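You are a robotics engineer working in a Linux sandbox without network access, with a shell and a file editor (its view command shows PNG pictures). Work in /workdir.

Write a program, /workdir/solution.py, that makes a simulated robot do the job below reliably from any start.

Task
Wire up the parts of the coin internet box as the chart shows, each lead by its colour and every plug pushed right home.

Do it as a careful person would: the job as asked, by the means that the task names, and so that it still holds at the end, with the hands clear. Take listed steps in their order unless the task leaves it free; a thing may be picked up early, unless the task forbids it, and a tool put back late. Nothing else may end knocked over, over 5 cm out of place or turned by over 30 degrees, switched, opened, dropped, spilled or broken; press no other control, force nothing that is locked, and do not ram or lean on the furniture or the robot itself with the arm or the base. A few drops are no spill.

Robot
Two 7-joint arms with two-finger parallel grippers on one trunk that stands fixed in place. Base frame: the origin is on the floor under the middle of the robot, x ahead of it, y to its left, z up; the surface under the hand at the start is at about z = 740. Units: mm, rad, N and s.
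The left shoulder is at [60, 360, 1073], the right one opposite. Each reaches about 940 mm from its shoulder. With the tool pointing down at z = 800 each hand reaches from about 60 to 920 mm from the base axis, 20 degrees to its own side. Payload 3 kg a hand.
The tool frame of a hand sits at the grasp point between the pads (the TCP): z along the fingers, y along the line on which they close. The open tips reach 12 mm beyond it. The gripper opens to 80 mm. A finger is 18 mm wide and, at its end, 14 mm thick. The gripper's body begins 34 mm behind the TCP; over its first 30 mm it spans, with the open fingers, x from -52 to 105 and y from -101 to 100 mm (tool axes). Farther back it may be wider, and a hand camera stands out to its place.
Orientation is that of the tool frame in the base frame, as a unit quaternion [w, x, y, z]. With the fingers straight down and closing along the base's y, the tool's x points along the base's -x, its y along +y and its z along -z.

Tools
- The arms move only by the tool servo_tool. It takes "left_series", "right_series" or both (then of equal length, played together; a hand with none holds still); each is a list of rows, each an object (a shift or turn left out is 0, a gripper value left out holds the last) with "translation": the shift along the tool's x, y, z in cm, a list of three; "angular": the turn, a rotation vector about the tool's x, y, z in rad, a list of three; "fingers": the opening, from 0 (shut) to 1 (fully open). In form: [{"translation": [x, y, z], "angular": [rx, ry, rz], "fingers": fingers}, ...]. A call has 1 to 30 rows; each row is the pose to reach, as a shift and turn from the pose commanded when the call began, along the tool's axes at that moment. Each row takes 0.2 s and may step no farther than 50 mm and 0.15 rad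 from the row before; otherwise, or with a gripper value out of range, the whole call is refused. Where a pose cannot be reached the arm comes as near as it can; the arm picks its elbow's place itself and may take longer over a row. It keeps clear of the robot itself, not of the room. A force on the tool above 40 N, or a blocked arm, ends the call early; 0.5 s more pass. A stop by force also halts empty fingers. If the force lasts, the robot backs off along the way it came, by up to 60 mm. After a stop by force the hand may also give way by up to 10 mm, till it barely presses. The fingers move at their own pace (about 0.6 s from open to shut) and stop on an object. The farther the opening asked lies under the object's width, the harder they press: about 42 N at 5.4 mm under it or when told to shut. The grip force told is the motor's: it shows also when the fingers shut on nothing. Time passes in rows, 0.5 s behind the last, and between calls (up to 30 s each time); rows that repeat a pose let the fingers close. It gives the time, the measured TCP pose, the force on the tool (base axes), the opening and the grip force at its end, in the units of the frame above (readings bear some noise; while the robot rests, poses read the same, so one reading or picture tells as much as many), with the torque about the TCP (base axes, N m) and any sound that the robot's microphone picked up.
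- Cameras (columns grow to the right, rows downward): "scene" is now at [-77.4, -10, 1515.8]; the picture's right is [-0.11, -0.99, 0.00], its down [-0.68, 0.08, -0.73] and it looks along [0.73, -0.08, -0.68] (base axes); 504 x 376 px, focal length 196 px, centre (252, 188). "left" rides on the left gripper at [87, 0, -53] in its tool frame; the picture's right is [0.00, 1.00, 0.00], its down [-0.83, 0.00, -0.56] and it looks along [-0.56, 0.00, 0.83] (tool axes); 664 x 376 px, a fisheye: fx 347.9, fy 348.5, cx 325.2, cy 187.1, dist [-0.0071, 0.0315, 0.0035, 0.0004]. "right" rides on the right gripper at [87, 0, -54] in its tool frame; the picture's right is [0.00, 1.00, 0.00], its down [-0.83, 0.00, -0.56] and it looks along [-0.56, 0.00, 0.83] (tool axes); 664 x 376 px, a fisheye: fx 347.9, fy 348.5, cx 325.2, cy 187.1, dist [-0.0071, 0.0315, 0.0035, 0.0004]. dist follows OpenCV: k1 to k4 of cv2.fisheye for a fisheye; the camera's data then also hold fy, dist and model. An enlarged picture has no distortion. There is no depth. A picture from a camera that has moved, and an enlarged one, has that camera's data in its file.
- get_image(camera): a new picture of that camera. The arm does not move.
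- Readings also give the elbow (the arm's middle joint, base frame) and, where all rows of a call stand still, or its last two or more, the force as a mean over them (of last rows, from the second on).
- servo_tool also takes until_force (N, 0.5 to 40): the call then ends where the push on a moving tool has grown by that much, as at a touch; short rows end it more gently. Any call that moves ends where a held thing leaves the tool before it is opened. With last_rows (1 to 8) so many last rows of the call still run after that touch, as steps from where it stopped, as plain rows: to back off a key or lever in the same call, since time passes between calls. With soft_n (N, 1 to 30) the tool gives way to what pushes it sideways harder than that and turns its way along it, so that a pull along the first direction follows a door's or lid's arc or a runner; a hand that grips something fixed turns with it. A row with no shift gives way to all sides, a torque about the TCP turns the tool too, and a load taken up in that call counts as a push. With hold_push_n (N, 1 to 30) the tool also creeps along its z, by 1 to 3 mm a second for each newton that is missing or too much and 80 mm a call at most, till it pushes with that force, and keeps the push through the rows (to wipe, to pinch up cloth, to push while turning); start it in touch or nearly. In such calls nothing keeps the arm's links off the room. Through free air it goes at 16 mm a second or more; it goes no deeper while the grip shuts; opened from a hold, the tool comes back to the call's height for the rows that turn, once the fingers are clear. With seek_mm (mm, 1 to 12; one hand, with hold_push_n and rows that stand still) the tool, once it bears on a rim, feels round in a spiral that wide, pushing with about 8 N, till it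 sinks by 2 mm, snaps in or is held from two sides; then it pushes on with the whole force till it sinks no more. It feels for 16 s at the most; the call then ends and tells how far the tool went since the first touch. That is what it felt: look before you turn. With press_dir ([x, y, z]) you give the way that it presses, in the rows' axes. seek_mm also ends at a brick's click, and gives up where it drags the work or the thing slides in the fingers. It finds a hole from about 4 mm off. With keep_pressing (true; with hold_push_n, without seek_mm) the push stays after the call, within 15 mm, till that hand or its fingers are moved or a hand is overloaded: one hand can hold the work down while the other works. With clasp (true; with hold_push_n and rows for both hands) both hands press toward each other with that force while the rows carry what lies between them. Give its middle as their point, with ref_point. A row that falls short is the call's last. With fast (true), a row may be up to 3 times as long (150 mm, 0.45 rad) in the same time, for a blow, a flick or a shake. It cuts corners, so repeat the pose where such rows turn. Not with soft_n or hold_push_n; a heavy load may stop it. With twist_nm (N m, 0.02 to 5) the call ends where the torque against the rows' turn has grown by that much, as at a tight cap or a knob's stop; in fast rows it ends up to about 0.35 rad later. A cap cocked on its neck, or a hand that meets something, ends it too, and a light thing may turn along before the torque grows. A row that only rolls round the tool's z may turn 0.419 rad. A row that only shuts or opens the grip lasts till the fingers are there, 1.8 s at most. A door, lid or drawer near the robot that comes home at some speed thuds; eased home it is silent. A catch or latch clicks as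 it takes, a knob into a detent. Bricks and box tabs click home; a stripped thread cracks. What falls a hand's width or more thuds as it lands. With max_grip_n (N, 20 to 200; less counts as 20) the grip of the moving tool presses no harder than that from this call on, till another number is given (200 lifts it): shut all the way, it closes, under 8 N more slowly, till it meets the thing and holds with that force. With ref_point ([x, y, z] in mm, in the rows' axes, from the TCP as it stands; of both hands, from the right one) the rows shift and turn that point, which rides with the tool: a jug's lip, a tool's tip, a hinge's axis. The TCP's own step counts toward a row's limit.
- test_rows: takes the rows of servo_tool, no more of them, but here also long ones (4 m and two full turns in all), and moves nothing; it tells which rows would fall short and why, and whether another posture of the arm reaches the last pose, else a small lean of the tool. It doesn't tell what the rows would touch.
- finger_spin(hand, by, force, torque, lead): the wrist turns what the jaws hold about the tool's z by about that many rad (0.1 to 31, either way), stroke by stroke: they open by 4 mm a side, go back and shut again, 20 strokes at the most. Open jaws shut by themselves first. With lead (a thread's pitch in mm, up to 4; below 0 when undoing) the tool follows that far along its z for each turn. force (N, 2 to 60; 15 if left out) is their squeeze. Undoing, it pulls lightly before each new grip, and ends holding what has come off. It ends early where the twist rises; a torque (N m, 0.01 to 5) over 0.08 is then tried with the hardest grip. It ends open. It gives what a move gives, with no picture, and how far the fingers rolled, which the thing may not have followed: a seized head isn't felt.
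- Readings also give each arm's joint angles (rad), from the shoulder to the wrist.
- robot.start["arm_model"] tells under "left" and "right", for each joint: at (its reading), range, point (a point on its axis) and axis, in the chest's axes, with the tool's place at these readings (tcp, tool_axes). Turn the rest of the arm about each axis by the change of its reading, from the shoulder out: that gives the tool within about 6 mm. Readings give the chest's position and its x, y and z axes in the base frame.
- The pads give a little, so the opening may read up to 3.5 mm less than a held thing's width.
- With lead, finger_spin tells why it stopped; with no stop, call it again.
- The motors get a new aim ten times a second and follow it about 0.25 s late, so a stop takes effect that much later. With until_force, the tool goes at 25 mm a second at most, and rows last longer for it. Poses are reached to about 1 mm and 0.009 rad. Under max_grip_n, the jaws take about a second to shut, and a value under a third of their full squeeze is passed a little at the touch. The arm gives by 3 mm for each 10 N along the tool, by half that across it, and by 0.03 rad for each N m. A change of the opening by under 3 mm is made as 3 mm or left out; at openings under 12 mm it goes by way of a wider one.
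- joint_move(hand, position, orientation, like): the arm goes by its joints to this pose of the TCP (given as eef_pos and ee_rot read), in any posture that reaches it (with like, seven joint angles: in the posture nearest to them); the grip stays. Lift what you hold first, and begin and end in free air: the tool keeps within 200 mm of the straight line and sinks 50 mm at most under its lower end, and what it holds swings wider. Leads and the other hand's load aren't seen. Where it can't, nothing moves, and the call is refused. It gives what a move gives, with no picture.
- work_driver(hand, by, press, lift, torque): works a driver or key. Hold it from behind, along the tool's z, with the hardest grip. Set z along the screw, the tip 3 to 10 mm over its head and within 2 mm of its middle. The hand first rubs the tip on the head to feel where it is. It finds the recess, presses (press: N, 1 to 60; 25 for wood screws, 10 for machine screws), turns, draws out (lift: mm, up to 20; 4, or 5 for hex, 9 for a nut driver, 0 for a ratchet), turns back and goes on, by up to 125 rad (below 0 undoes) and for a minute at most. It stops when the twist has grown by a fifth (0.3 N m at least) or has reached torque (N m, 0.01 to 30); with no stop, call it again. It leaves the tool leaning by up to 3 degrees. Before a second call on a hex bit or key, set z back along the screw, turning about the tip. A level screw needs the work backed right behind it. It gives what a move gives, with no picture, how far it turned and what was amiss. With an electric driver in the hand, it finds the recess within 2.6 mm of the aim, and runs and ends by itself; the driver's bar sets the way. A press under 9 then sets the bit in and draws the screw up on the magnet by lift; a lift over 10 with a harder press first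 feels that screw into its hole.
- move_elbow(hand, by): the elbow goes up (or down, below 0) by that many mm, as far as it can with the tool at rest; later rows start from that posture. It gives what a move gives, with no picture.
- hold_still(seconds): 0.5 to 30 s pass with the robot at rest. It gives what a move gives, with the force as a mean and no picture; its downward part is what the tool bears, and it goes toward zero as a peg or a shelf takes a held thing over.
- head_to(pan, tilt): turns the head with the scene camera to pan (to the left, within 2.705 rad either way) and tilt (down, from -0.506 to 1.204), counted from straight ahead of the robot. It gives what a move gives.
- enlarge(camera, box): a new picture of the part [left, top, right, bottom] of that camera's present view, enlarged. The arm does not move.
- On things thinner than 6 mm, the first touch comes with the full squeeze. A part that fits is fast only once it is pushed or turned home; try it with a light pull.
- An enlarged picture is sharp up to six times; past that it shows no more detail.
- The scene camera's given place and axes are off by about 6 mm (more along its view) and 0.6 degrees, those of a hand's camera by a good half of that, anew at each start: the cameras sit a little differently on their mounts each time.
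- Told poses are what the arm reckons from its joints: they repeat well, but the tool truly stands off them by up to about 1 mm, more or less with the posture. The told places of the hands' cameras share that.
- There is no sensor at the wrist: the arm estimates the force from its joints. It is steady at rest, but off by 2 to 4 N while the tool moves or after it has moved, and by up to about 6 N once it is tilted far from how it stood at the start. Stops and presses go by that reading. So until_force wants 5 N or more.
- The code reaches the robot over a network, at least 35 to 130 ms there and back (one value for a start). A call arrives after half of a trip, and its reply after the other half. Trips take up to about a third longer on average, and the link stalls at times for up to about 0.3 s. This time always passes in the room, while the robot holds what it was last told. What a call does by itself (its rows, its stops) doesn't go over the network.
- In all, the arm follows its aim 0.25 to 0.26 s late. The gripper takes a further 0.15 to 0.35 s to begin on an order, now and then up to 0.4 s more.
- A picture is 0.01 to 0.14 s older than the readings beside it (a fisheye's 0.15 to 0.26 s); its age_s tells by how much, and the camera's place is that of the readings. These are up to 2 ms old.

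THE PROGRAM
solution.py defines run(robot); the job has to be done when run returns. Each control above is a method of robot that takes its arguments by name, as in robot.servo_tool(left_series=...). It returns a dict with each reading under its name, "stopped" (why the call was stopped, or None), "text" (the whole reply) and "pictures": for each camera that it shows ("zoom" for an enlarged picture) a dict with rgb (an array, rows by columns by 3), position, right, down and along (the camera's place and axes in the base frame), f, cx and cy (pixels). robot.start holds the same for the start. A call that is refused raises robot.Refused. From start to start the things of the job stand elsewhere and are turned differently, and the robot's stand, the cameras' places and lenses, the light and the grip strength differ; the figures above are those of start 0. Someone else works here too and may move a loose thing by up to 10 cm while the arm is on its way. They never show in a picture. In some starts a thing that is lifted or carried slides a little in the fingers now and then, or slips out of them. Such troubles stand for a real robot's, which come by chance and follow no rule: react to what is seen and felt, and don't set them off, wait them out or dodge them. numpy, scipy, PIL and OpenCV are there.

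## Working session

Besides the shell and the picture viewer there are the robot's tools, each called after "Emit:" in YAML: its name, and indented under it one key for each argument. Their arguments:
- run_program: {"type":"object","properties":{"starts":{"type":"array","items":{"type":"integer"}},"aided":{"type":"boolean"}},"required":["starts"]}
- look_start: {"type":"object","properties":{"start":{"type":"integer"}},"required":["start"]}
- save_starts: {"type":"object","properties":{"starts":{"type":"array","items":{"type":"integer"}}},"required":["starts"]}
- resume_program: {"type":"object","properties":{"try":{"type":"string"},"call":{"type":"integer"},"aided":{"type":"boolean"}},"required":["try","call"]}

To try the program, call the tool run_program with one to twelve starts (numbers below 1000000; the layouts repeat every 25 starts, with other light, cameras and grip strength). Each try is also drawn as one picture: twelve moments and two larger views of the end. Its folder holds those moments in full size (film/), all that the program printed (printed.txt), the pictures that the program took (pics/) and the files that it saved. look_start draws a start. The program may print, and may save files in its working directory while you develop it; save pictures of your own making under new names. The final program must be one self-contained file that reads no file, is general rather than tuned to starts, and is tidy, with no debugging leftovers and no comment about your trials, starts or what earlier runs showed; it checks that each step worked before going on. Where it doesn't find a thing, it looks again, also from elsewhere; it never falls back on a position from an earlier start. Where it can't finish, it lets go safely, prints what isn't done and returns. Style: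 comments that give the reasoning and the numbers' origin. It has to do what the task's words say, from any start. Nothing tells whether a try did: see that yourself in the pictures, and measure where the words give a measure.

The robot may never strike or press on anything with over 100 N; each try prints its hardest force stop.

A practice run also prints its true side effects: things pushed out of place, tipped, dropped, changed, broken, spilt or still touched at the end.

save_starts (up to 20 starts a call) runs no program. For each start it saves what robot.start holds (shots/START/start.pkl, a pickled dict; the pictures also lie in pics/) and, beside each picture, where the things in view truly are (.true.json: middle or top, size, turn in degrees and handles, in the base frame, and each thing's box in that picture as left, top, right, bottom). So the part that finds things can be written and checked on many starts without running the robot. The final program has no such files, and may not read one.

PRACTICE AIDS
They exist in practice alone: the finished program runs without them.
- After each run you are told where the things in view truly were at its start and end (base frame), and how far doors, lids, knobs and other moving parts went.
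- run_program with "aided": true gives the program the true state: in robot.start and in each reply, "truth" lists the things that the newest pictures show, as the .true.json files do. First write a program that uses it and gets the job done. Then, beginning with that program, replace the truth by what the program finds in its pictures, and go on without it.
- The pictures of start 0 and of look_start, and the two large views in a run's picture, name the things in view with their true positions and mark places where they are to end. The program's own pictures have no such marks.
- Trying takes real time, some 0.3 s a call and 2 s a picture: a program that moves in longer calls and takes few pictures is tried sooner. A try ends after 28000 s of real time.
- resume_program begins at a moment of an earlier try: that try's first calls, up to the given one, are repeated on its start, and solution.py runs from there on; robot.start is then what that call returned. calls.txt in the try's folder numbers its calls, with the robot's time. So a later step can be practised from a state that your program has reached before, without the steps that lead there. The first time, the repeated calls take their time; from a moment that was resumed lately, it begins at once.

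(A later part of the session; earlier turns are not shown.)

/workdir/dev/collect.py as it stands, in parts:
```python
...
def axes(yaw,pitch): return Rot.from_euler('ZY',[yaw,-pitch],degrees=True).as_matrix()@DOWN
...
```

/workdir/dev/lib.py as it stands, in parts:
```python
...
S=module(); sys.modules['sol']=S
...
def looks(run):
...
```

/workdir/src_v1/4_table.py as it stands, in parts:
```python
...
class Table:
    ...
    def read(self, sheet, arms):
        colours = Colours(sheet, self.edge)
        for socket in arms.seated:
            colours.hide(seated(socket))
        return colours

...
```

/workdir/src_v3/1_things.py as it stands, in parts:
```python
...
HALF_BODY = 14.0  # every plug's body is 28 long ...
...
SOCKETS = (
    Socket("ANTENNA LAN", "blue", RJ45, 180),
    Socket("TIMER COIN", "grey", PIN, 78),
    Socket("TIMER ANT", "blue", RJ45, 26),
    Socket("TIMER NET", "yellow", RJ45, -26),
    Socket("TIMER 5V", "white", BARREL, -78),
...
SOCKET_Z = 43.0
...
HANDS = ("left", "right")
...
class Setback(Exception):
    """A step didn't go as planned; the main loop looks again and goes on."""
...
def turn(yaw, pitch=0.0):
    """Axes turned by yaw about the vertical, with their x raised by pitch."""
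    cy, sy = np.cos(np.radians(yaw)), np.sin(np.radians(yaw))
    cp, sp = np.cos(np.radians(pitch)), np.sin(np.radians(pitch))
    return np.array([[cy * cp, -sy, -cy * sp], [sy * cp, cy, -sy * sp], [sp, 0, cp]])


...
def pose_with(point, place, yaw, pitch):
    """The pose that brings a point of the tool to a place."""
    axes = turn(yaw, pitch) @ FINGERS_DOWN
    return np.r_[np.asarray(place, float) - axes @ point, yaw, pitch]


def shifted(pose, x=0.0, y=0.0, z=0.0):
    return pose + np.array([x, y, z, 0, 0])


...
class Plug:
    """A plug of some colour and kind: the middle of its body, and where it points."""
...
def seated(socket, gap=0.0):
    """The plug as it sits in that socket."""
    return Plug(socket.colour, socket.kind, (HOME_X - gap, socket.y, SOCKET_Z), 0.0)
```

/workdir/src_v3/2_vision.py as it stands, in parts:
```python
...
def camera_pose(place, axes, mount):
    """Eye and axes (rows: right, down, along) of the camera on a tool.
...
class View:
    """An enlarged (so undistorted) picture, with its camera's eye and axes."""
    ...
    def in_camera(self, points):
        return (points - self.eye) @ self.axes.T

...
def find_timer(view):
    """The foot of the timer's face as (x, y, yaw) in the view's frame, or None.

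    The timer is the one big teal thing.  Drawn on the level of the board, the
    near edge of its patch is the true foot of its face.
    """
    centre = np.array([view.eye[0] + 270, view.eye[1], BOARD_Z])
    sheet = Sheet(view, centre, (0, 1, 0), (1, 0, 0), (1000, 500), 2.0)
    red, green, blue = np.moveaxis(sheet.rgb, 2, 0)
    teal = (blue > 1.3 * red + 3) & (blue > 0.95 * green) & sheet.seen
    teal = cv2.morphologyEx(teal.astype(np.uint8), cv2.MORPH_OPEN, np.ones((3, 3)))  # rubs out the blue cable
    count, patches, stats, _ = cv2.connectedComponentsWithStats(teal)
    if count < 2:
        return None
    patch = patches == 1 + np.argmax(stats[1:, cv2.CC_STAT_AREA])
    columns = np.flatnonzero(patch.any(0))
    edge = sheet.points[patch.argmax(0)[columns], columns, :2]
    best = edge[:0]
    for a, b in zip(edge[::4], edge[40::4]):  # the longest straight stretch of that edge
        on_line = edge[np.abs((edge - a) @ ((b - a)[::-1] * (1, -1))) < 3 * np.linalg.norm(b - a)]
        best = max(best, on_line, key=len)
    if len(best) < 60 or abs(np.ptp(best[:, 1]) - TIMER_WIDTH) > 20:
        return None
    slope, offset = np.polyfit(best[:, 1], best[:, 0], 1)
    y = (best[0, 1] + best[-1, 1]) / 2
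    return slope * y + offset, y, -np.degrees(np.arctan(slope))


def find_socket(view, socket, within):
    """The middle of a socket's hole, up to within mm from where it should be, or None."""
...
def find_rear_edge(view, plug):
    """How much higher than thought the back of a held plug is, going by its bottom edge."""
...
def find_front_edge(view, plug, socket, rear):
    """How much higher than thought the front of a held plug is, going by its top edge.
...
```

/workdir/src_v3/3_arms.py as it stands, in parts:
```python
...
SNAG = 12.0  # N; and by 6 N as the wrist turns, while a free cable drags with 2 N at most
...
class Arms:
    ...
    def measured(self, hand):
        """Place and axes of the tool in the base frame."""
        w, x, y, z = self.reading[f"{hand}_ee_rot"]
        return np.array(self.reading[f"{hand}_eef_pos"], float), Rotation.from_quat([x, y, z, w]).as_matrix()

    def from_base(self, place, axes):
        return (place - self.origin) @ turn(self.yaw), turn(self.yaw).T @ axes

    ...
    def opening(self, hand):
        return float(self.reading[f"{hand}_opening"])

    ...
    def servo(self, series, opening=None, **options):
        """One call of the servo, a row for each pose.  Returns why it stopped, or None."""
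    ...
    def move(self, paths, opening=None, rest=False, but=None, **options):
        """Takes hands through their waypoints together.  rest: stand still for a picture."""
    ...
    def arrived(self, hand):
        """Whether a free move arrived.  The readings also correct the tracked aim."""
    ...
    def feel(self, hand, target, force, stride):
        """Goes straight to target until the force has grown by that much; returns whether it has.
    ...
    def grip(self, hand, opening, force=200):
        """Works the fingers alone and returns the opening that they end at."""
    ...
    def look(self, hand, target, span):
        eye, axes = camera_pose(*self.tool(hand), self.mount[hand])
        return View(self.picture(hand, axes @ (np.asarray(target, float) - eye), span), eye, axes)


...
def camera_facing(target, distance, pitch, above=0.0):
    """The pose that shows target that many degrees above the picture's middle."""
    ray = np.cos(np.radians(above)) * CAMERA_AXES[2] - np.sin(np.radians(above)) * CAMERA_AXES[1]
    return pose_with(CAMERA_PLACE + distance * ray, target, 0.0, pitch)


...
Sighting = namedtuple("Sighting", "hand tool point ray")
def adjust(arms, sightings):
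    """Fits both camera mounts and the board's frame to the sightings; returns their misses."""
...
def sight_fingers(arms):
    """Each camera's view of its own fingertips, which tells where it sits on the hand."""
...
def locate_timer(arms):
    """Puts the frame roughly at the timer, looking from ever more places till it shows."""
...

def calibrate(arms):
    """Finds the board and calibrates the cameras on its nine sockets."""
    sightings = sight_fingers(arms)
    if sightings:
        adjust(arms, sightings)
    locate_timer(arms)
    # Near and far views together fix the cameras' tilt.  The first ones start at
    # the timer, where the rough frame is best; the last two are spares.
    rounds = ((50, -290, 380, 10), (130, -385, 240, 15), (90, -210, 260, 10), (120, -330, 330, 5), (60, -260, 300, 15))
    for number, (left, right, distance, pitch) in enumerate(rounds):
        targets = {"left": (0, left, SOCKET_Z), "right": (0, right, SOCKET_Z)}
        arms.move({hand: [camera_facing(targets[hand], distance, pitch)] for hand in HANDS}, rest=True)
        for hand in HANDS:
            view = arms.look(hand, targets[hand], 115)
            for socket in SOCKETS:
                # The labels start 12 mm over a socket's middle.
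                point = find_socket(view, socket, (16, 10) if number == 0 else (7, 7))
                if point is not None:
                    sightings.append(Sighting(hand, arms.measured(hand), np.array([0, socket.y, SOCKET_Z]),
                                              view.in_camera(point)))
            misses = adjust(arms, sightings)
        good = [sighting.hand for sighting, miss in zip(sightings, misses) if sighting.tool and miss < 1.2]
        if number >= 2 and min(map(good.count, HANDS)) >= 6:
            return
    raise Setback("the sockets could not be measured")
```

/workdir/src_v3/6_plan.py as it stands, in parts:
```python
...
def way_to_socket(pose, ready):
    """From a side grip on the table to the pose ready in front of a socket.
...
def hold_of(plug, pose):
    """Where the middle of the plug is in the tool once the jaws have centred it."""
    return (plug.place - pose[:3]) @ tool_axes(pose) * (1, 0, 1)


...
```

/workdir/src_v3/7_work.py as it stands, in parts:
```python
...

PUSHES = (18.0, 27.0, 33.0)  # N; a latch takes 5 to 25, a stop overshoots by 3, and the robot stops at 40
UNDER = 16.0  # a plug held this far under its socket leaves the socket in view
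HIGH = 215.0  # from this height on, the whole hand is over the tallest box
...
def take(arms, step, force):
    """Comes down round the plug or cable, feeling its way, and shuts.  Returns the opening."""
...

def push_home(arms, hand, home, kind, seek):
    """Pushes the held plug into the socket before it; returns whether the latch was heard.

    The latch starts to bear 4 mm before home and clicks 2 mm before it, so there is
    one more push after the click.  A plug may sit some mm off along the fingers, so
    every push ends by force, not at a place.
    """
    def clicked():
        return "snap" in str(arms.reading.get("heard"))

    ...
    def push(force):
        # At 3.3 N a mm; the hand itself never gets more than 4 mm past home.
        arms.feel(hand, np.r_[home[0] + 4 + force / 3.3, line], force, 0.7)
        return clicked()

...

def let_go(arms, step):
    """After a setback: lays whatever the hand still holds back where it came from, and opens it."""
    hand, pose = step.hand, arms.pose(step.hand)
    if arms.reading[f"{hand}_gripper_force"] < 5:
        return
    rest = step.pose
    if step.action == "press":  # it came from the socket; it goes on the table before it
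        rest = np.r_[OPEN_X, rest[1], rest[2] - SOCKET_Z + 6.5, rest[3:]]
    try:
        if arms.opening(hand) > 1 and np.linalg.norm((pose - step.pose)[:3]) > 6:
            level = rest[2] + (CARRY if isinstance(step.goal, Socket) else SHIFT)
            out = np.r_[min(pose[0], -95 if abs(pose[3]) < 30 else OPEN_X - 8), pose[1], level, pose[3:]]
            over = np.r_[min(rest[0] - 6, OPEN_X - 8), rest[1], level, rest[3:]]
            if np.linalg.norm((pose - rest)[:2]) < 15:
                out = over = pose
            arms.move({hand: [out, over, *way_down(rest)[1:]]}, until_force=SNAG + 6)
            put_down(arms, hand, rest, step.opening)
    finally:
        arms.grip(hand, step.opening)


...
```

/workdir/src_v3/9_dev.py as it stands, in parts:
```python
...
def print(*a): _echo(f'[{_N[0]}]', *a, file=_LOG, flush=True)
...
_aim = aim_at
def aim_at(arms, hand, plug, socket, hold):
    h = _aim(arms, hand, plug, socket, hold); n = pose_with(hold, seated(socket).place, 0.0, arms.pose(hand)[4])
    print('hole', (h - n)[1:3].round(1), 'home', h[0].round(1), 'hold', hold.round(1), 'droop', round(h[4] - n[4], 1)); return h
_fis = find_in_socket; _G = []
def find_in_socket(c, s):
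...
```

```bash
cd /workdir; python3 - <<'E'
import re
p='src/3_arms.py';s=open(p).read()
i=s.index('def calibrate(arms):')
s=s[:i]+'''def sight_sockets(arms, shots, within):
    """The sockets in those pictures that show within some mm of where the present fit puts them."""
    for hand, tool, picture in shots:
        view = View(picture, *camera_pose(*arms.from_base(*tool), arms.mount[hand]))
        for socket in SOCKETS:
            point = find_socket(view, socket, within)
            if point is not None:
                yield Sighting(hand, tool, np.array([0, socket.y, SOCKET_Z]), view.in_camera(point))


def calibrate(arms):
    """Finds the board and calibrates the cameras on its nine sockets."""
    fingers, shots = sight_fingers(arms), []
    if fingers:
        adjust(arms, fingers)
    locate_timer(arms)
    rough = arms.origin, arms.yaw, arms.mount
    # Near and far views together fix the cameras' tilt; the last two rounds are spares.
    rounds = ((50, -290, 380, 10), (130, -385, 240, 15), (90, -210, 260, 10), (120, -330, 330, 5), (60, -260, 300, 15))
    for number, (left, right, distance, pitch) in enumerate(rounds):
        targets = {"left": (0, left, SOCKET_Z), "right": (0, right, SOCKET_Z)}
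        arms.move({hand: [camera_facing(targets[hand], distance, pitch)] for hand in HANDS}, rest=True)
        shots += [(hand, arms.measured(hand), arms.look(hand, targets[hand], 115).picture) for hand in HANDS]
        if number < 2:
            continue
        # The labels start 12 mm over a socket's middle.  Should one be taken for a
        # socket, the many true sightings outvote it, and the next search is narrower.
        for within in ((16, 10), (7, 7), (4, 4)):
            sightings = list(sight_sockets(arms, shots, within))
            misses = adjust(arms, sightings + fingers) if sightings else []
        good = [sighting.hand for sighting, miss in zip(sightings, misses) if miss < 1.2]
        if min(map(good.count, HANDS)) >= 7:
            return
        arms.origin, arms.yaw, arms.mount = rough
    raise Setback("the sockets could not be measured")

'''
open(p,'w').write(s)
p='src/2_vision.py';s=open(p).read()
s=s.replace('''    The timer is the one big teal thing.  Drawn on the level of the board, the
    near edge of its patch is the true foot of its face.
''','''    The timer is the one big teal thing.  Drawn on the level of the board, the near
    edge of its patch is the foot of its face, but for two blurred pixels (4.5 mm).
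''').replace("return slope * y + offset, y,","return slope * y + offset - 4.5, y,")
open(p,'w').write(s)
E
cat > dev/t_cal.py <<'E'
from lib import *
class A(S.Arms):
    def __init__(s): pass
rng=np.random.default_rng(0)
for d in sorted(glob.glob('runs/01[567]_*')):
    run=d[5:];L=looks(run);C=[l for l in L if l['span']==115]
    if len(C)<6: print(run,'few',len(C));continue
    m0={}
    for l in L:
        if l['span'] in(450,115) and l['hand'] not in m0: m0[l['hand']]=l['mount']
    a=A();a.origin=C[0]['origin']-(4.5,0,0);a.yaw=C[0]['yaw'];a.mount=dict(m0)
    if len(sys.argv)>1: a.origin=a.origin+np.r_[rng.normal(0,3,2),0]
    F=[]
    for h in S.HANDS:
        for side in(1,-1):
            mark=S.FINGER_MARK*(1,side,1);eye,ax=S.camera_pose(np.zeros(3),np.eye(3),m0[h]);F.append(S.Sighting(h,None,mark,ax@(mark-eye)))
    shots=[(l['hand'],(l['origin']+S.turn(l['yaw'])@l['tool'][0],S.turn(l['yaw'])@l['tool'][1]),view(l).picture) for l in C[:6]]
    o0=a.origin.copy();out=[];t0=time.time()
    for w in ((16,10),(7,7),(4,4)):
        g=list(S.sight_sockets(a,shots,w));m=S.adjust(a,g+F)
        good=[k.hand for k,x in zip(g,m) if x<1.2];out.append(f"{good.count('left')}+{good.count('right')}/{len(g)}")
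    print(run[4:],*out,'rough',(o0-a.origin).round(1)[:2],'vs run',(a.origin-L[-1]['origin']).round(1),a.origin.round(1)[[0,2]],f'{time.time()-t0:.0f}s')
E
python3 dev/t_cal.py 2>&1 | tail -34
```

```text
start0 9+6/15 10+7/17 10+7/17 rough [ 1.7 -0.1] vs run [ 0.1  0.  -0.1] [789.5 739.4] 3s
start11 9+6/15 10+7/17 10+7/17 rough [2.  2.7] vs run [ 0.1  0.1 -0.1] [789.3 740. ] 3s
start2 9+6/15 10+7/17 10+7/17 rough [-1.5  1.1] vs run [-0.  0.  0.] [789.4 739.5] 3s
start23 9+6/15 10+7/17 10+7/17 rough [1.9 1.4] vs run [-0. -0.  0.] [790.1 740.1] 3s
start24 10+6/16 10+7/17 10+7/17 rough [2.4 2.1] vs run [ 0.  0. -0.] [789.9 740. ] 3s
start3 10+6/16 10+7/17 10+7/17 rough [4.1 2.7] vs run [ 0.1 -0.2  0.2] [788.8 739.5] 3s
start4 9+6/15 10+7/17 10+7/17 rough [-2.5 -1.3] vs run [ 0.1  0.  -0. ] [789.7 739.7] 2s
start5 9+6/15 10+7/17 10+7/17 rough [0.3 2.1] vs run [ 0.2  0.  -0.1] [789.6 739.6] 2s
start101 9+6/15 10+7/17 10+7/17 rough [ 1.8 -0.5] vs run [ 0.1  0.1 -0.1] [789.6 739.9] 3s
start106 10+6/16 10+7/17 10+7/17 rough [3.1 0.6] vs run [ 0. -0.  0.] [789.7 739.7] 2s
start107 9+6/15 10+7/17 10+7/17 rough [ 0.1 -1.2] vs run [ 0.1  0.  -0.1] [789.9 739.7] 2s
start108 9+6/15 10+7/17 10+7/17 rough [1.1 1.5] vs run [ 0.2  0.1 -0.1] [789.3 739.5] 2s
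start109 9+6/15 10+7/17 10+7/17 rough [ 0.6 -2.8] vs run [-0. -0.  0.] [789.9 739.9] 3s
start110 9+6/15 10+7/17 10+7/17 rough [-2.8 -0.6] vs run [ 0.1  0.  -0. ] [789.  739.3] 2s
start112 9+6/15 10+7/17 10+7/17 rough [0.8 0.6] vs run [ 0.  0. -0.] [789.3 739.8] 5s
start113 9+6/15 10+7/17 10+7/17 rough [ 1.7 -0. ] vs run [ 0. -0. -0.] [789.4 739.5] 5s
start114 10+6/16 10+7/17 10+7/17 rough [-0.5  1.1] vs run [ 0.  0. -0.] [790.4 740.1] 5s
start115 9+6/15 10+7/17 10+7/17 rough [0.8 0. ] vs run [ 0. -0. -0.] [789.5 739.8] 3s
start116 9+6/15 10+6/16 10+7/17 rough [-1.8  1.9] vs run [ 0.1  0.1 -0. ] [789.6 739.8] 3s
start117 9+6/15 10+7/17 10+7/17 rough [ 0.3 -0.8] vs run [ 0.1  0.  -0. ] [789.8 739.4] 2s
start105 9+6/15 10+7/17 10+7/17 rough [0.8 0.6] vs run [-0.  0. -0.] [789.5 739.5] 3s
start108 9+6/15 10+7/17 10+7/17 rough [1.1 1.6] vs run [ 0.1  0.1 -0.1] [789.3 739.4] 3s
start110 9+6/15 10+7/17 10+7/17 rough [-3.5  0. ] vs run [ 0.  0. -0.] [789.1 739.5] 3s
start113 9+6/15 10+7/17 10+7/17 rough [2.4 1.7] vs run [-0. -0.  0.] [789.7 739.7] 3s
start117 9+6/15 10+7/17 10+7/17 rough [-0.4 -0.9] vs run [ 0.  0. -0.] [789.9 739.6] 3s
start118 9+6/15 10+7/17 10+7/17 rough [1.6 0.5] vs run [0.2 0.  0.1] [790.2 740.3] 3s
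start119 9+6/15 10+7/17 10+7/17 rough [-0.3 -1.8] vs run [ 0. -0.  0.] [789.7 739.3] 3s
start120 10+6/16 10+8/18 10+8/18 rough [2.9 3.4] vs run [28.1  1.6 -0.4] [789.3 739.3] 3s
start121 9+6/15 10+7/17 10+7/17 rough [2.8 2.1] vs run [0. 0. 0.] [789.4 739.8] 3s
start122 9+6/15 10+7/17 10+7/17 rough [-3.   3.4] vs run [0.  0.1 0. ] [789.2 739.5] 3s
start123 9+6/15 10+7/17 10+7/17 rough [2.8 1.9] vs run [ 0. -0.  0.] [789.8 739.6] 3s
start124 9+6/15 10+7/17 10+7/17 rough [2.  0.4] vs run [-0.1 -0.   0. ] [790.  739.8] 2s
```

```bash
cd /workdir; sed -i 's/if min(map(good.count, HANDS)) >= 7:/if min(map(good.count, HANDS)) >= 6:/' src/3_arms.py; cat dev/t_twin.py dev/t_stats.py; ls -la /tmp/stats.pkl; python3 dev/t_twin.py 2>&1 | tail -50
```

```text
from lib import *
def events(run):
    ev=[];tab=None;step=None;bad=False
    for t in open(f'runs/{run}/log.txt'):
        if 'TABLE' in t:
            new=[(m[0],np.array([float(m[1]),float(m[2])]),float(m[3])) for m in re.findall(r'([a-z])U?\((-?\d+),(-?\d+)\|(-?\d+)\|',t)]
            if step: ev.append((step,tab,new,bad))
            tab=new;step=None;bad=False
        m=re.match(r'\[(\d+)\] STEP (plug in|\w+) (\w+) (\w+) (\[.*?\]) (\S+) pose (\[.*?\]) o \d+ c \S+ (.*)',t)
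        if m: step=dict(run=run,n=int(m[1]),act=m[2],col=m[3],place=np.array(eval(m[5])),head=float(m[6]),goal=m[8].strip())
        if 'Setback' in t: bad=True
    return ev
def allev(): return [e for d in sorted(glob.glob('runs/01[5-9]_start*')+glob.glob('runs/02*_start*')) for e in events(d[5:])]
if __name__=='__main__':
  R=[]
  for st,a,b,bad in allev():
    if st['act']!='plug in' or bad: continue
    A=[p for p in a if p[0]==st['col'][0]]
    if len(A)!=2: continue
    tw=max(A,key=lambda p:np.linalg.norm(p[1]-st['place']));B=[p for p in b if p[0]==st['col'][0]]
    s=[k for k in S.SOCKETS if k.name==st['goal']][0];knee=np.array([-125,s.y]);L=S.CABLE_LENGTH[st['col']]-63
    slack=L-np.linalg.norm(tw[1]-knee);pred=S.tethered(tw[1],knee,L)
    R.append((slack,st['run'][1:3]+'/'+st['run'][9:],st['col'][0],s.y,st['place'].astype(int).tolist(),tw[1].astype(int).tolist(),(B[0][1]-pred).round().astype(int).tolist() if B else None))
  R.sort(key=lambda r:r[0])
  for lo,hi in ((-999,-150),(-150,-60),(-60,0),(0,40)):
    E=np.array([r[-1] for r in R if lo<=r[0]<hi and r[-1]]);print(lo,hi,len(E),sum(1 for r in R if lo<=r[0]<hi and not r[-1]),'dx',np.percentile(E[:,0],[0,10,50,90,100]).round(),'|dy|',np.percentile(abs(E[:,1]),[50,90,100]).round())
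  for r in R:
    if r[0]>=40 or not r[-1]: print(round(r[0]),*r[1:])
from inhand2 import *
R=[]
for d in sorted(glob.glob('runs/01[5-9]_start*')+glob.glob('runs/02*_start*')):
    run=d[5:];txt=open(d+'/log.txt').read().split('\n')
    for c in cases(run):
        t=tr(c)
        if t is None: continue
        v=view(c['l']);p=c['plug'].place;k=c['s'].kind
        r=S.find_rear_edge(v,c['plug']);f=S.find_front_edge(v,c['plug'],c['s'],r)
        th=np.radians(90-t[3]);dz=(t[1]-p)[2]+(k.tip-10)/2*np.sin(th);dx=(t[1]-p)[0]-(k.tip-10)/2
        i=[j for j,x in enumerate(txt) if x.startswith(f"[{c['n']}] hole")][0];home=float(re.search(r'home (\S+)',txt[i])[1]);P=[]
        for x in txt[i+2:i+8]:
            m=re.search(r"'until_force': (\S+)\} \[(\S+),",x)
            if not m or float(m[1])==35: break
            P.append((float(m[1]),round(home-float(m[2]),1),'snap' in x))
        first=not any('hole' in x for x in txt[i-12:i])
        R.append(dict(run=run,n=c['n'],s=c['s'].name,tip=k.tip,col=c['s'].colour,r=r,f=f,dz=dz,dx=dx,tilt=np.degrees(th),P=P,first=first,z=c['z']))
pickle.dump(R,open('/tmp/stats.pkl','wb'))
-rw-r--r-- 1 agent agent 68062 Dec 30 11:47 /tmp/stats.pkl
70 16/107 y -26 [-165, 149] [-160, -442] [8, -52]
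70 16/114 y -26 [-190, 154] [-193, -437] [7, -56]
70 16/107 b 180 [-112, 354] [-138, 24] [11, -68]
71 16/113 w -182 [-157, -346] [-124, -46] [-2, 0]
71 15/3 y -26 [-160, 151] [-182, -438] [2, -74]
72 15/23 r -355 [-145, -532] [-135, -220] [1, 26]
74 17/118 r -355 [-128, -529] [-55, -242] [-3, 22]
79 15/24 w -182 [-124, -362] [-120, -54] [21, 60]
80 17/113 b 180 [-119, 365] [-106, 34] [4, -52]
80 15/2 b 180 [-112, 362] [-125, 33] [-17, -28]
80 16/113 b 180 [-120, 365] [-108, 34] [10, -64]
81 15/0 r -355 [-76, -530] [-150, -232] [18, 42]
82 17/122 b 180 [-132, 363] [-114, 35] [29, 14]
82 16/109 b 180 [-116, 363] [-132, 35] [4, -17]
83 17/121 r -355 [-120, -540] [-68, -245] [2, 44]
86 16/108 y -26 [-187, 173] [-194, -421] [9, -63]
86 17/108 y -26 [-188, 174] [-193, -421] None
88 16/114 w -182 [-150, -372] [-111, -64] [30, 50]
89 16/116 r -355 [-122, -532] [-117, -237] [13, 26]
89 15/23 w -182 [-124, -500] [-94, -296] [-10, 14]
90 15/0 y -26 [-155, 170] [-174, -420] [5, -71]
92 16/112 y -26 [-194, 172] [-175, -418] [10, -66]
99 17/113 y -415 [-110, -614] [-50, -34] [-1, 0]
99 17/117 w -182 [-90, -390] [-65, -92] [-27, 18]
102 15/4 y -26 [-189, 185] [-187, -406] [9, -66]
105 16/106 y -26 [-172, 160] [-104, -407] [0, 1]
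108 16/117 w -182 [-116, -390] [-121, -83] [-5, 69]
108 17/105 y -415 [-112, -612] [-122, -36] [0, 0]
110 16/115 y -26 [-143, 188] [-111, -403] [5, -23]
113 17/121 w -182 [-203, -375] [-179, -105] [-1, 1]
113 15/4 w -182 [-118, -397] [-107, -90] [13, 21]
115 17/121 b 26 [-122, -166] [-109, 137] [0, -1]
117 17/119 b 180 [-124, 398] [-122, 70] [-6, -66]
120 17/105 b 26 [-151, -194] [-141, 132] [-23, 90]
122 15/2 y -26 [-155, 201] [-152, -390] [14, -79]
126 15/0 w -182 [-96, -401] [-124, -101] [2, 59]
127 16/115 w -182 [-152, -402] [-131, -102] [-4, 69]
135 17/118 y -26 [-148, 216] [-158, -376] [12, -92]
141 17/122 r -355 [-119, -594] [-128, -289] [-8, 105]
145 17/123 w -182 [-144, -458] [-64, -173] [16, 55]
157 17/105 w -182 [-127, -470] [-76, -172] [-16, 3]
158 17/110 w -182 [-181, -426] [-115, -134] [25, 58]
162 17/122 w -182 [-119, -448] [-113, -139] [3, 99]
169 17/118 w -182 [-174, -462] [-91, -164] [30, 28]
173 16/110 b 26 [-180, -257] [-74, 44] [54, 70]
176 16/115 r -355 [-149, -554] [-95, -348] [1, 8]
195 15/24 b 180 [-90, 452] [-150, 160] [-22, -114]
203 17/110 b 26 [-143, -276] [-137, 47] [19, 154]
205 15/24 y -26 [-124, 284] [-156, -306] [10, -102]
330 17/121 y -26 [-178, 417] [-189, -169] [3, 8]
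```

```bash
cd /workdir; python3 - <<'E'
p='src/7_work.py';s=open(p).read()
s=s.replace('''PUSHES = (18.0, 27.0, 33.0)  # N; a latch takes 5 to 25, a stop overshoots by 3, and the robot stops at 40
''','''GENTLE = (9.0, 18.0)  # N; pushes that leave the plug as it is in the jaws, even on a socket's rim
FIRM = (27.0, 33.0)  # N; a latch takes 5 to 25, a stop overshoots by 3, and the robot stops at 40
''')
i,j=s.index('def push_home('),s.index('def let_go(')
s=s[:i]+'''def push(arms, hand, home, forces):
    """Pushes the held plug toward home with one force after another; returns whether its latch clicked.

    A plug may sit some mm off along the fingers, so a push ends by force, not at a place.
    """
    for force in forces:
        # The arm gives 1 mm for 3.3 N, so the hand itself never gets more than 4 mm past home.
        arms.feel(hand, shifted(home, x=4 + force / 3.3), force, 13 / force)
        if "snap" in str(arms.reading.get("heard")):
            return True
        if arms.opening(hand) < 8:
            raise Setback("the plug slipped out of the jaws")
    return False


def draw_back(arms, hand, x):
    """Draws the held plug straight back to that x, if it is farther in."""
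    pose = arms.pose(hand)
    if pose[0] > x + 3:
        arms.feel(hand, np.r_[x, pose[1:]], 35.0, 2.0)
        arms.arrived(hand)


def insert(arms, hand, homes, tip):
    """Feels for the hole at each of the home poses in turn; returns the one at which the plug latched, or None.

    On the rim a plug stops a tip's length short of home.  In the hole it gets as far
    as the latch, 4 to 6 mm short, and only there is it pushed firmly.
    """
    def poke(home):
        draw_back(arms, hand, home[0] - tip - 8)
        arms.move({hand: [shifted(home, x=-tip - 8)]})
        return push(arms, hand, home, GENTLE)

    shorts = []
    for home in homes:
        if poke(home):
            return home
        shorts.append(home[0] - arms.tool(hand)[0][0])
        if min(shorts) < max(tip, *shorts) - 2.5:
            deepest = homes[np.argmin(shorts)]
            return deepest if (deepest is not home and poke(deepest)) or push(arms, hand, deepest, FIRM) else None
    return None


def aim_at(arms, hand, plug, socket, hold):
    """Home poses to try, the likeliest first, from one picture of both the held plug and its socket."""
    (place, axes), pitch = arms.tool(hand), arms.pose(hand)[4]
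    view = arms.look(hand, seated(socket).place - (20, 0, 7), 26)
    target, hole = seated(socket).place, find_socket(view, socket, (3, 3))
    if hole is not None:
        target += hole - (0, socket.y, SOCKET_Z)
    held = Plug(plug.colour, plug.kind, place + axes @ hold, 0.0)
    rear = find_rear_edge(view, held)
    front = find_front_edge(view, held, socket, rear)
    # A plug whose cable held its back up was taken nose down; the hand leans to level it.
    # The two edges give the tilt about 1 degree too large, and a hole takes 3 degrees.
    droop = np.degrees(np.arctan((rear - front) / (2 * HALF_BODY - 1))) - 1
    droop = min(droop, 12) if droop > 3 else 0
    seen = pose_with(hold + (front + HALF_BODY * np.tan(np.radians(droop))) * axes[2], target, 0.0, pitch + droop)
    # The jaws centre a plug sideways, but its height in them may be 6 mm off.  In case
    # the picture misleads, other heights follow; a hole takes 1.5 mm either way.
    rises = sorted((front + 2.2 * n for n in range(-6, 7) if n or droop), key=abs)[:5]
    return [seen, *(pose_with(hold + rise * axes[2], target, 0.0, pitch) for rise in rises)]


def plug_in(arms, step):
    """Takes a plug from the table, or one that is half in, and pushes it home."""
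    hand, plug, socket = step.hand, step.plug, step.goal
    width = take(arms, step, 200)
    if abs(width + 0.8 - plug.kind.width) > 1.3:  # the pads give 0.8
        arms.tried.discard(socket)
        on_side = abs(width + 0.8 - plug.kind.height) < 0.7
        raise (OnItsSide if on_side else Setback)(f"the grip on the {plug.colour} plug reads {width:.1f} mm")
    hold = hold_of(plug, arms.pose(hand))
    home = pose_with(hold, seated(socket).place, 0.0, step.pose[4])
    ready = shifted(home, x=-plug.kind.tip - 8, z=-UNDER)
    if step.action == "plug in":
        arms.move({hand: way_to_socket(arms.pose(hand), ready)}, until_force=SNAG)
    latched_at = home if step.action == "press" and push(arms, hand, home, GENTLE + FIRM) else None
    for _ in range(2):
        if latched_at is None:
            draw_back(arms, hand, ready[0])
            arms.move({hand: [ready]}, rest=True, until_force=SNAG)
            if abs(arms.opening(hand) - width) > 1:
                raise Setback(f"the {plug.colour} plug slipped")
            arms.tried.add(socket)
            latched_at = insert(arms, hand, aim_at(arms, hand, plug, socket, hold), plug.kind.tip)
    if latched_at is None:
        draw_back(arms, hand, ready[0])
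        raise Setback(f"the {plug.colour} plug did not latch in {socket.name}")
    arms.seated.add(socket)
    arms.latches[socket] += 1
    push(arms, hand, latched_at, GENTLE[1:])  # a latch clicks 2 mm before the plug is right home
    # Take the push off before the jaws open, or the hand would spring into the box.
    arms.servo({hand: [np.r_[arms.tool(hand)[0][0] - 0.5, latched_at[1:]]] * 2})
    arms.grip(hand, plug.kind.width + 10)
    arms.move({hand: [shifted(arms.pose(hand), x=-3, z=14), shifted(arms.pose(hand), x=-15, z=35)]},
              but=socket, until_force=SNAG)


'''+s[j:]
open(p,'w').write(s)
p='src/9_dev.py';s=open(p).read()
s=s.replace("h = _aim(arms, hand, plug, socket, hold); n","hs = _aim(arms, hand, plug, socket, hold); h = hs[0]; n").replace("round(h[4] - n[4], 1)); return h\n","round(h[4] - n[4], 1)); return hs\n")
open(p,'w').write(s)
E
dev/steps.sh 017_start124 | head -8; dev/steps.sh 015_start24 | head -12; python3 dev/replay.py -v 017s124:20; cat dev/mosaic.py
```

```text
[24] tug blue left [-220,21] 0 pose [-165,126,13,-120,0] o 24 c 3.3 [-128,324,16,-101,0]
[47] fetch white left [-76,-61] 93 pose [-76,-61,23,3,25] o 64 c -7.2 [-160,192,23,-22,25]
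[65] plug in red right [-121,-178] 101 pose [-120,-182,17,101,25] o 28 c 0 POWER UNIT 12V
[89] plug in red right [-73,-464] -55 pose [-76,-461,17,-43,25] o 34 c 0.5 MODEM 12V
[117] plug in yellow right [-154,-490] -85 pose [-154,-487,17,-85,25] o 31 c 0 MODEM LAN
[145] plug in white right [-125,-108] -73 pose [-126,-105,17,-73,25] o 33 c 0.4 POWER UNIT 5V
[173] fetch grey left [-41,64] -96 pose [-41,64,23,-6,25] o 64 c -2.9 [-120,96,23,22,25]
[196] plug in grey left [-118,93] -103 pose [-117,97,17,-103,25] o 28 c 0 TIMER COIN
[24] fetch white left [-76,-61] 91 pose [-76,-61,23,1,25] o 64 c 0.4 [-120,-58,23,-22,25]
[42] fetch white right [-64,-358] -79 pose [-65,-358,23,11,25] o 64 c 0.5 [-120,-358,23,22,25]
[60] fetch red right [-58,-484] -79 pose [-59,-484,23,11,25] o 64 c 0.7 [-120,-434,23,22,25]
[78] fetch grey left [-41,63] -96 pose [-41,63,23,-6,25] o 64 c 0.7 [-120,63,23,22,25]
[96] tug blue left [-220,21] 0 pose [-188,71,13,-90,0] o 24 c 3 [-120,251,16,-88,0]
[114] plug in blue left [-90,452] 116 pose [-86,443,18,104,31] o 37 c 1.9 ANTENNA LAN
[138] plug in red right [-120,-440] -74 pose [-122,-436,17,-74,25] o 28 c 0 MODEM 12V
[163] plug in white right [-124,-362] -90 pose [-124,-358,17,-90,25] o 33 c 0.2 POWER UNIT 5V
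[187] plug in white right [-98,8] 66 pose [-100,4,17,66,25] o 28 c 0 TIMER 5V
[211] plug in blue left [-172,48] -48 pose [-175,51,17,-48,25] o 31 c 0 TIMER ANT
[215] Setback: the grip on the blue plug reads 12.2 mm
[227] plug in grey left [-116,65] -113 pose [-115,69,19,-101,25] o 34 c 1.6 TIMER COIN
017s124:20 fetch white left [-77, -60] c-7.2 [-77, -60, 23, 1, 25] o64 [-168, 156, 23, -22, 25] 3s out 10.0
    r(-122,-178|101|0.9) wU(-63,-372|-87|1.1) w(-77,-60|91|0.9)
      red POWER UNIT 12V trouble 0.0 gain -3.0 plug in red right [-122, -178] c0.0 [-121, -182, 17, 101, 25] o28 POWER UNIT 12V
      white TIMER 5V trouble 4.3 gain -9.2 NONE
      white POWER UNIT 5V trouble -0.5 gain -10.0 NONE
from lib import *
# mosaic.py RUN n1 n2 ... : the survey nearest before each call number, rectified
def mosaic(L,n):
    Q=[l for l in L if l['span']==185 and l['n']<=n and l['eye'][2]>430][-4:]
    out=None
    for l in Q:
        sh=S.Sheet(view(l),np.array([-105,-90,6.]),(0,-1,0),(-1,0,0),(1060,290),0.8)
        w=np.where(sh.seen,1/(1+np.abs(sh.points[...,1]-l['target'][1])),0)
        if out is None: out,W=sh.rgb.copy(),w
        else: out[w>W]=sh.rgb[w>W];W=np.maximum(W,w)
    out=np.clip(out*120/np.median(out[...,0]),0,255).astype('uint8');cv2.putText(out,f'{Q[0]["run"]} {Q[-1]["n"]}',(5,350),0,.7,(255,255,0),2);return out
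if __name__=='__main__':
    ims=[]
    for a in sys.argv[1:]:
        if 'start' in a: L=looks(a)
        else: ims.append(mosaic(L,int(a)))
    save(sheet(ims,1 if len(ims)<4 else 2,None if len(ims)<4 else 900))
numpy/_core/fromnumeric.py:3860: RuntimeWarning: Mean of empty slice.
  return _methods._mean(a, axis=axis, dtype=dtype,
numpy/_core/_methods.py:136: RuntimeWarning: invalid value encountered in divide
  ret = um.true_divide(
/workdir/solution.py:360: RuntimeWarning: invalid value encountered in cast
  wood = cv2.resize(cv2.medianBlur(coarse.astype(np.uint8), 27), x.shape[::-1]).astype(np.float32)
```

```bash
cd /workdir; python3 dev/mosaic.py 017_start124 23 45 015_start24 112
```

```text
(no output)
```

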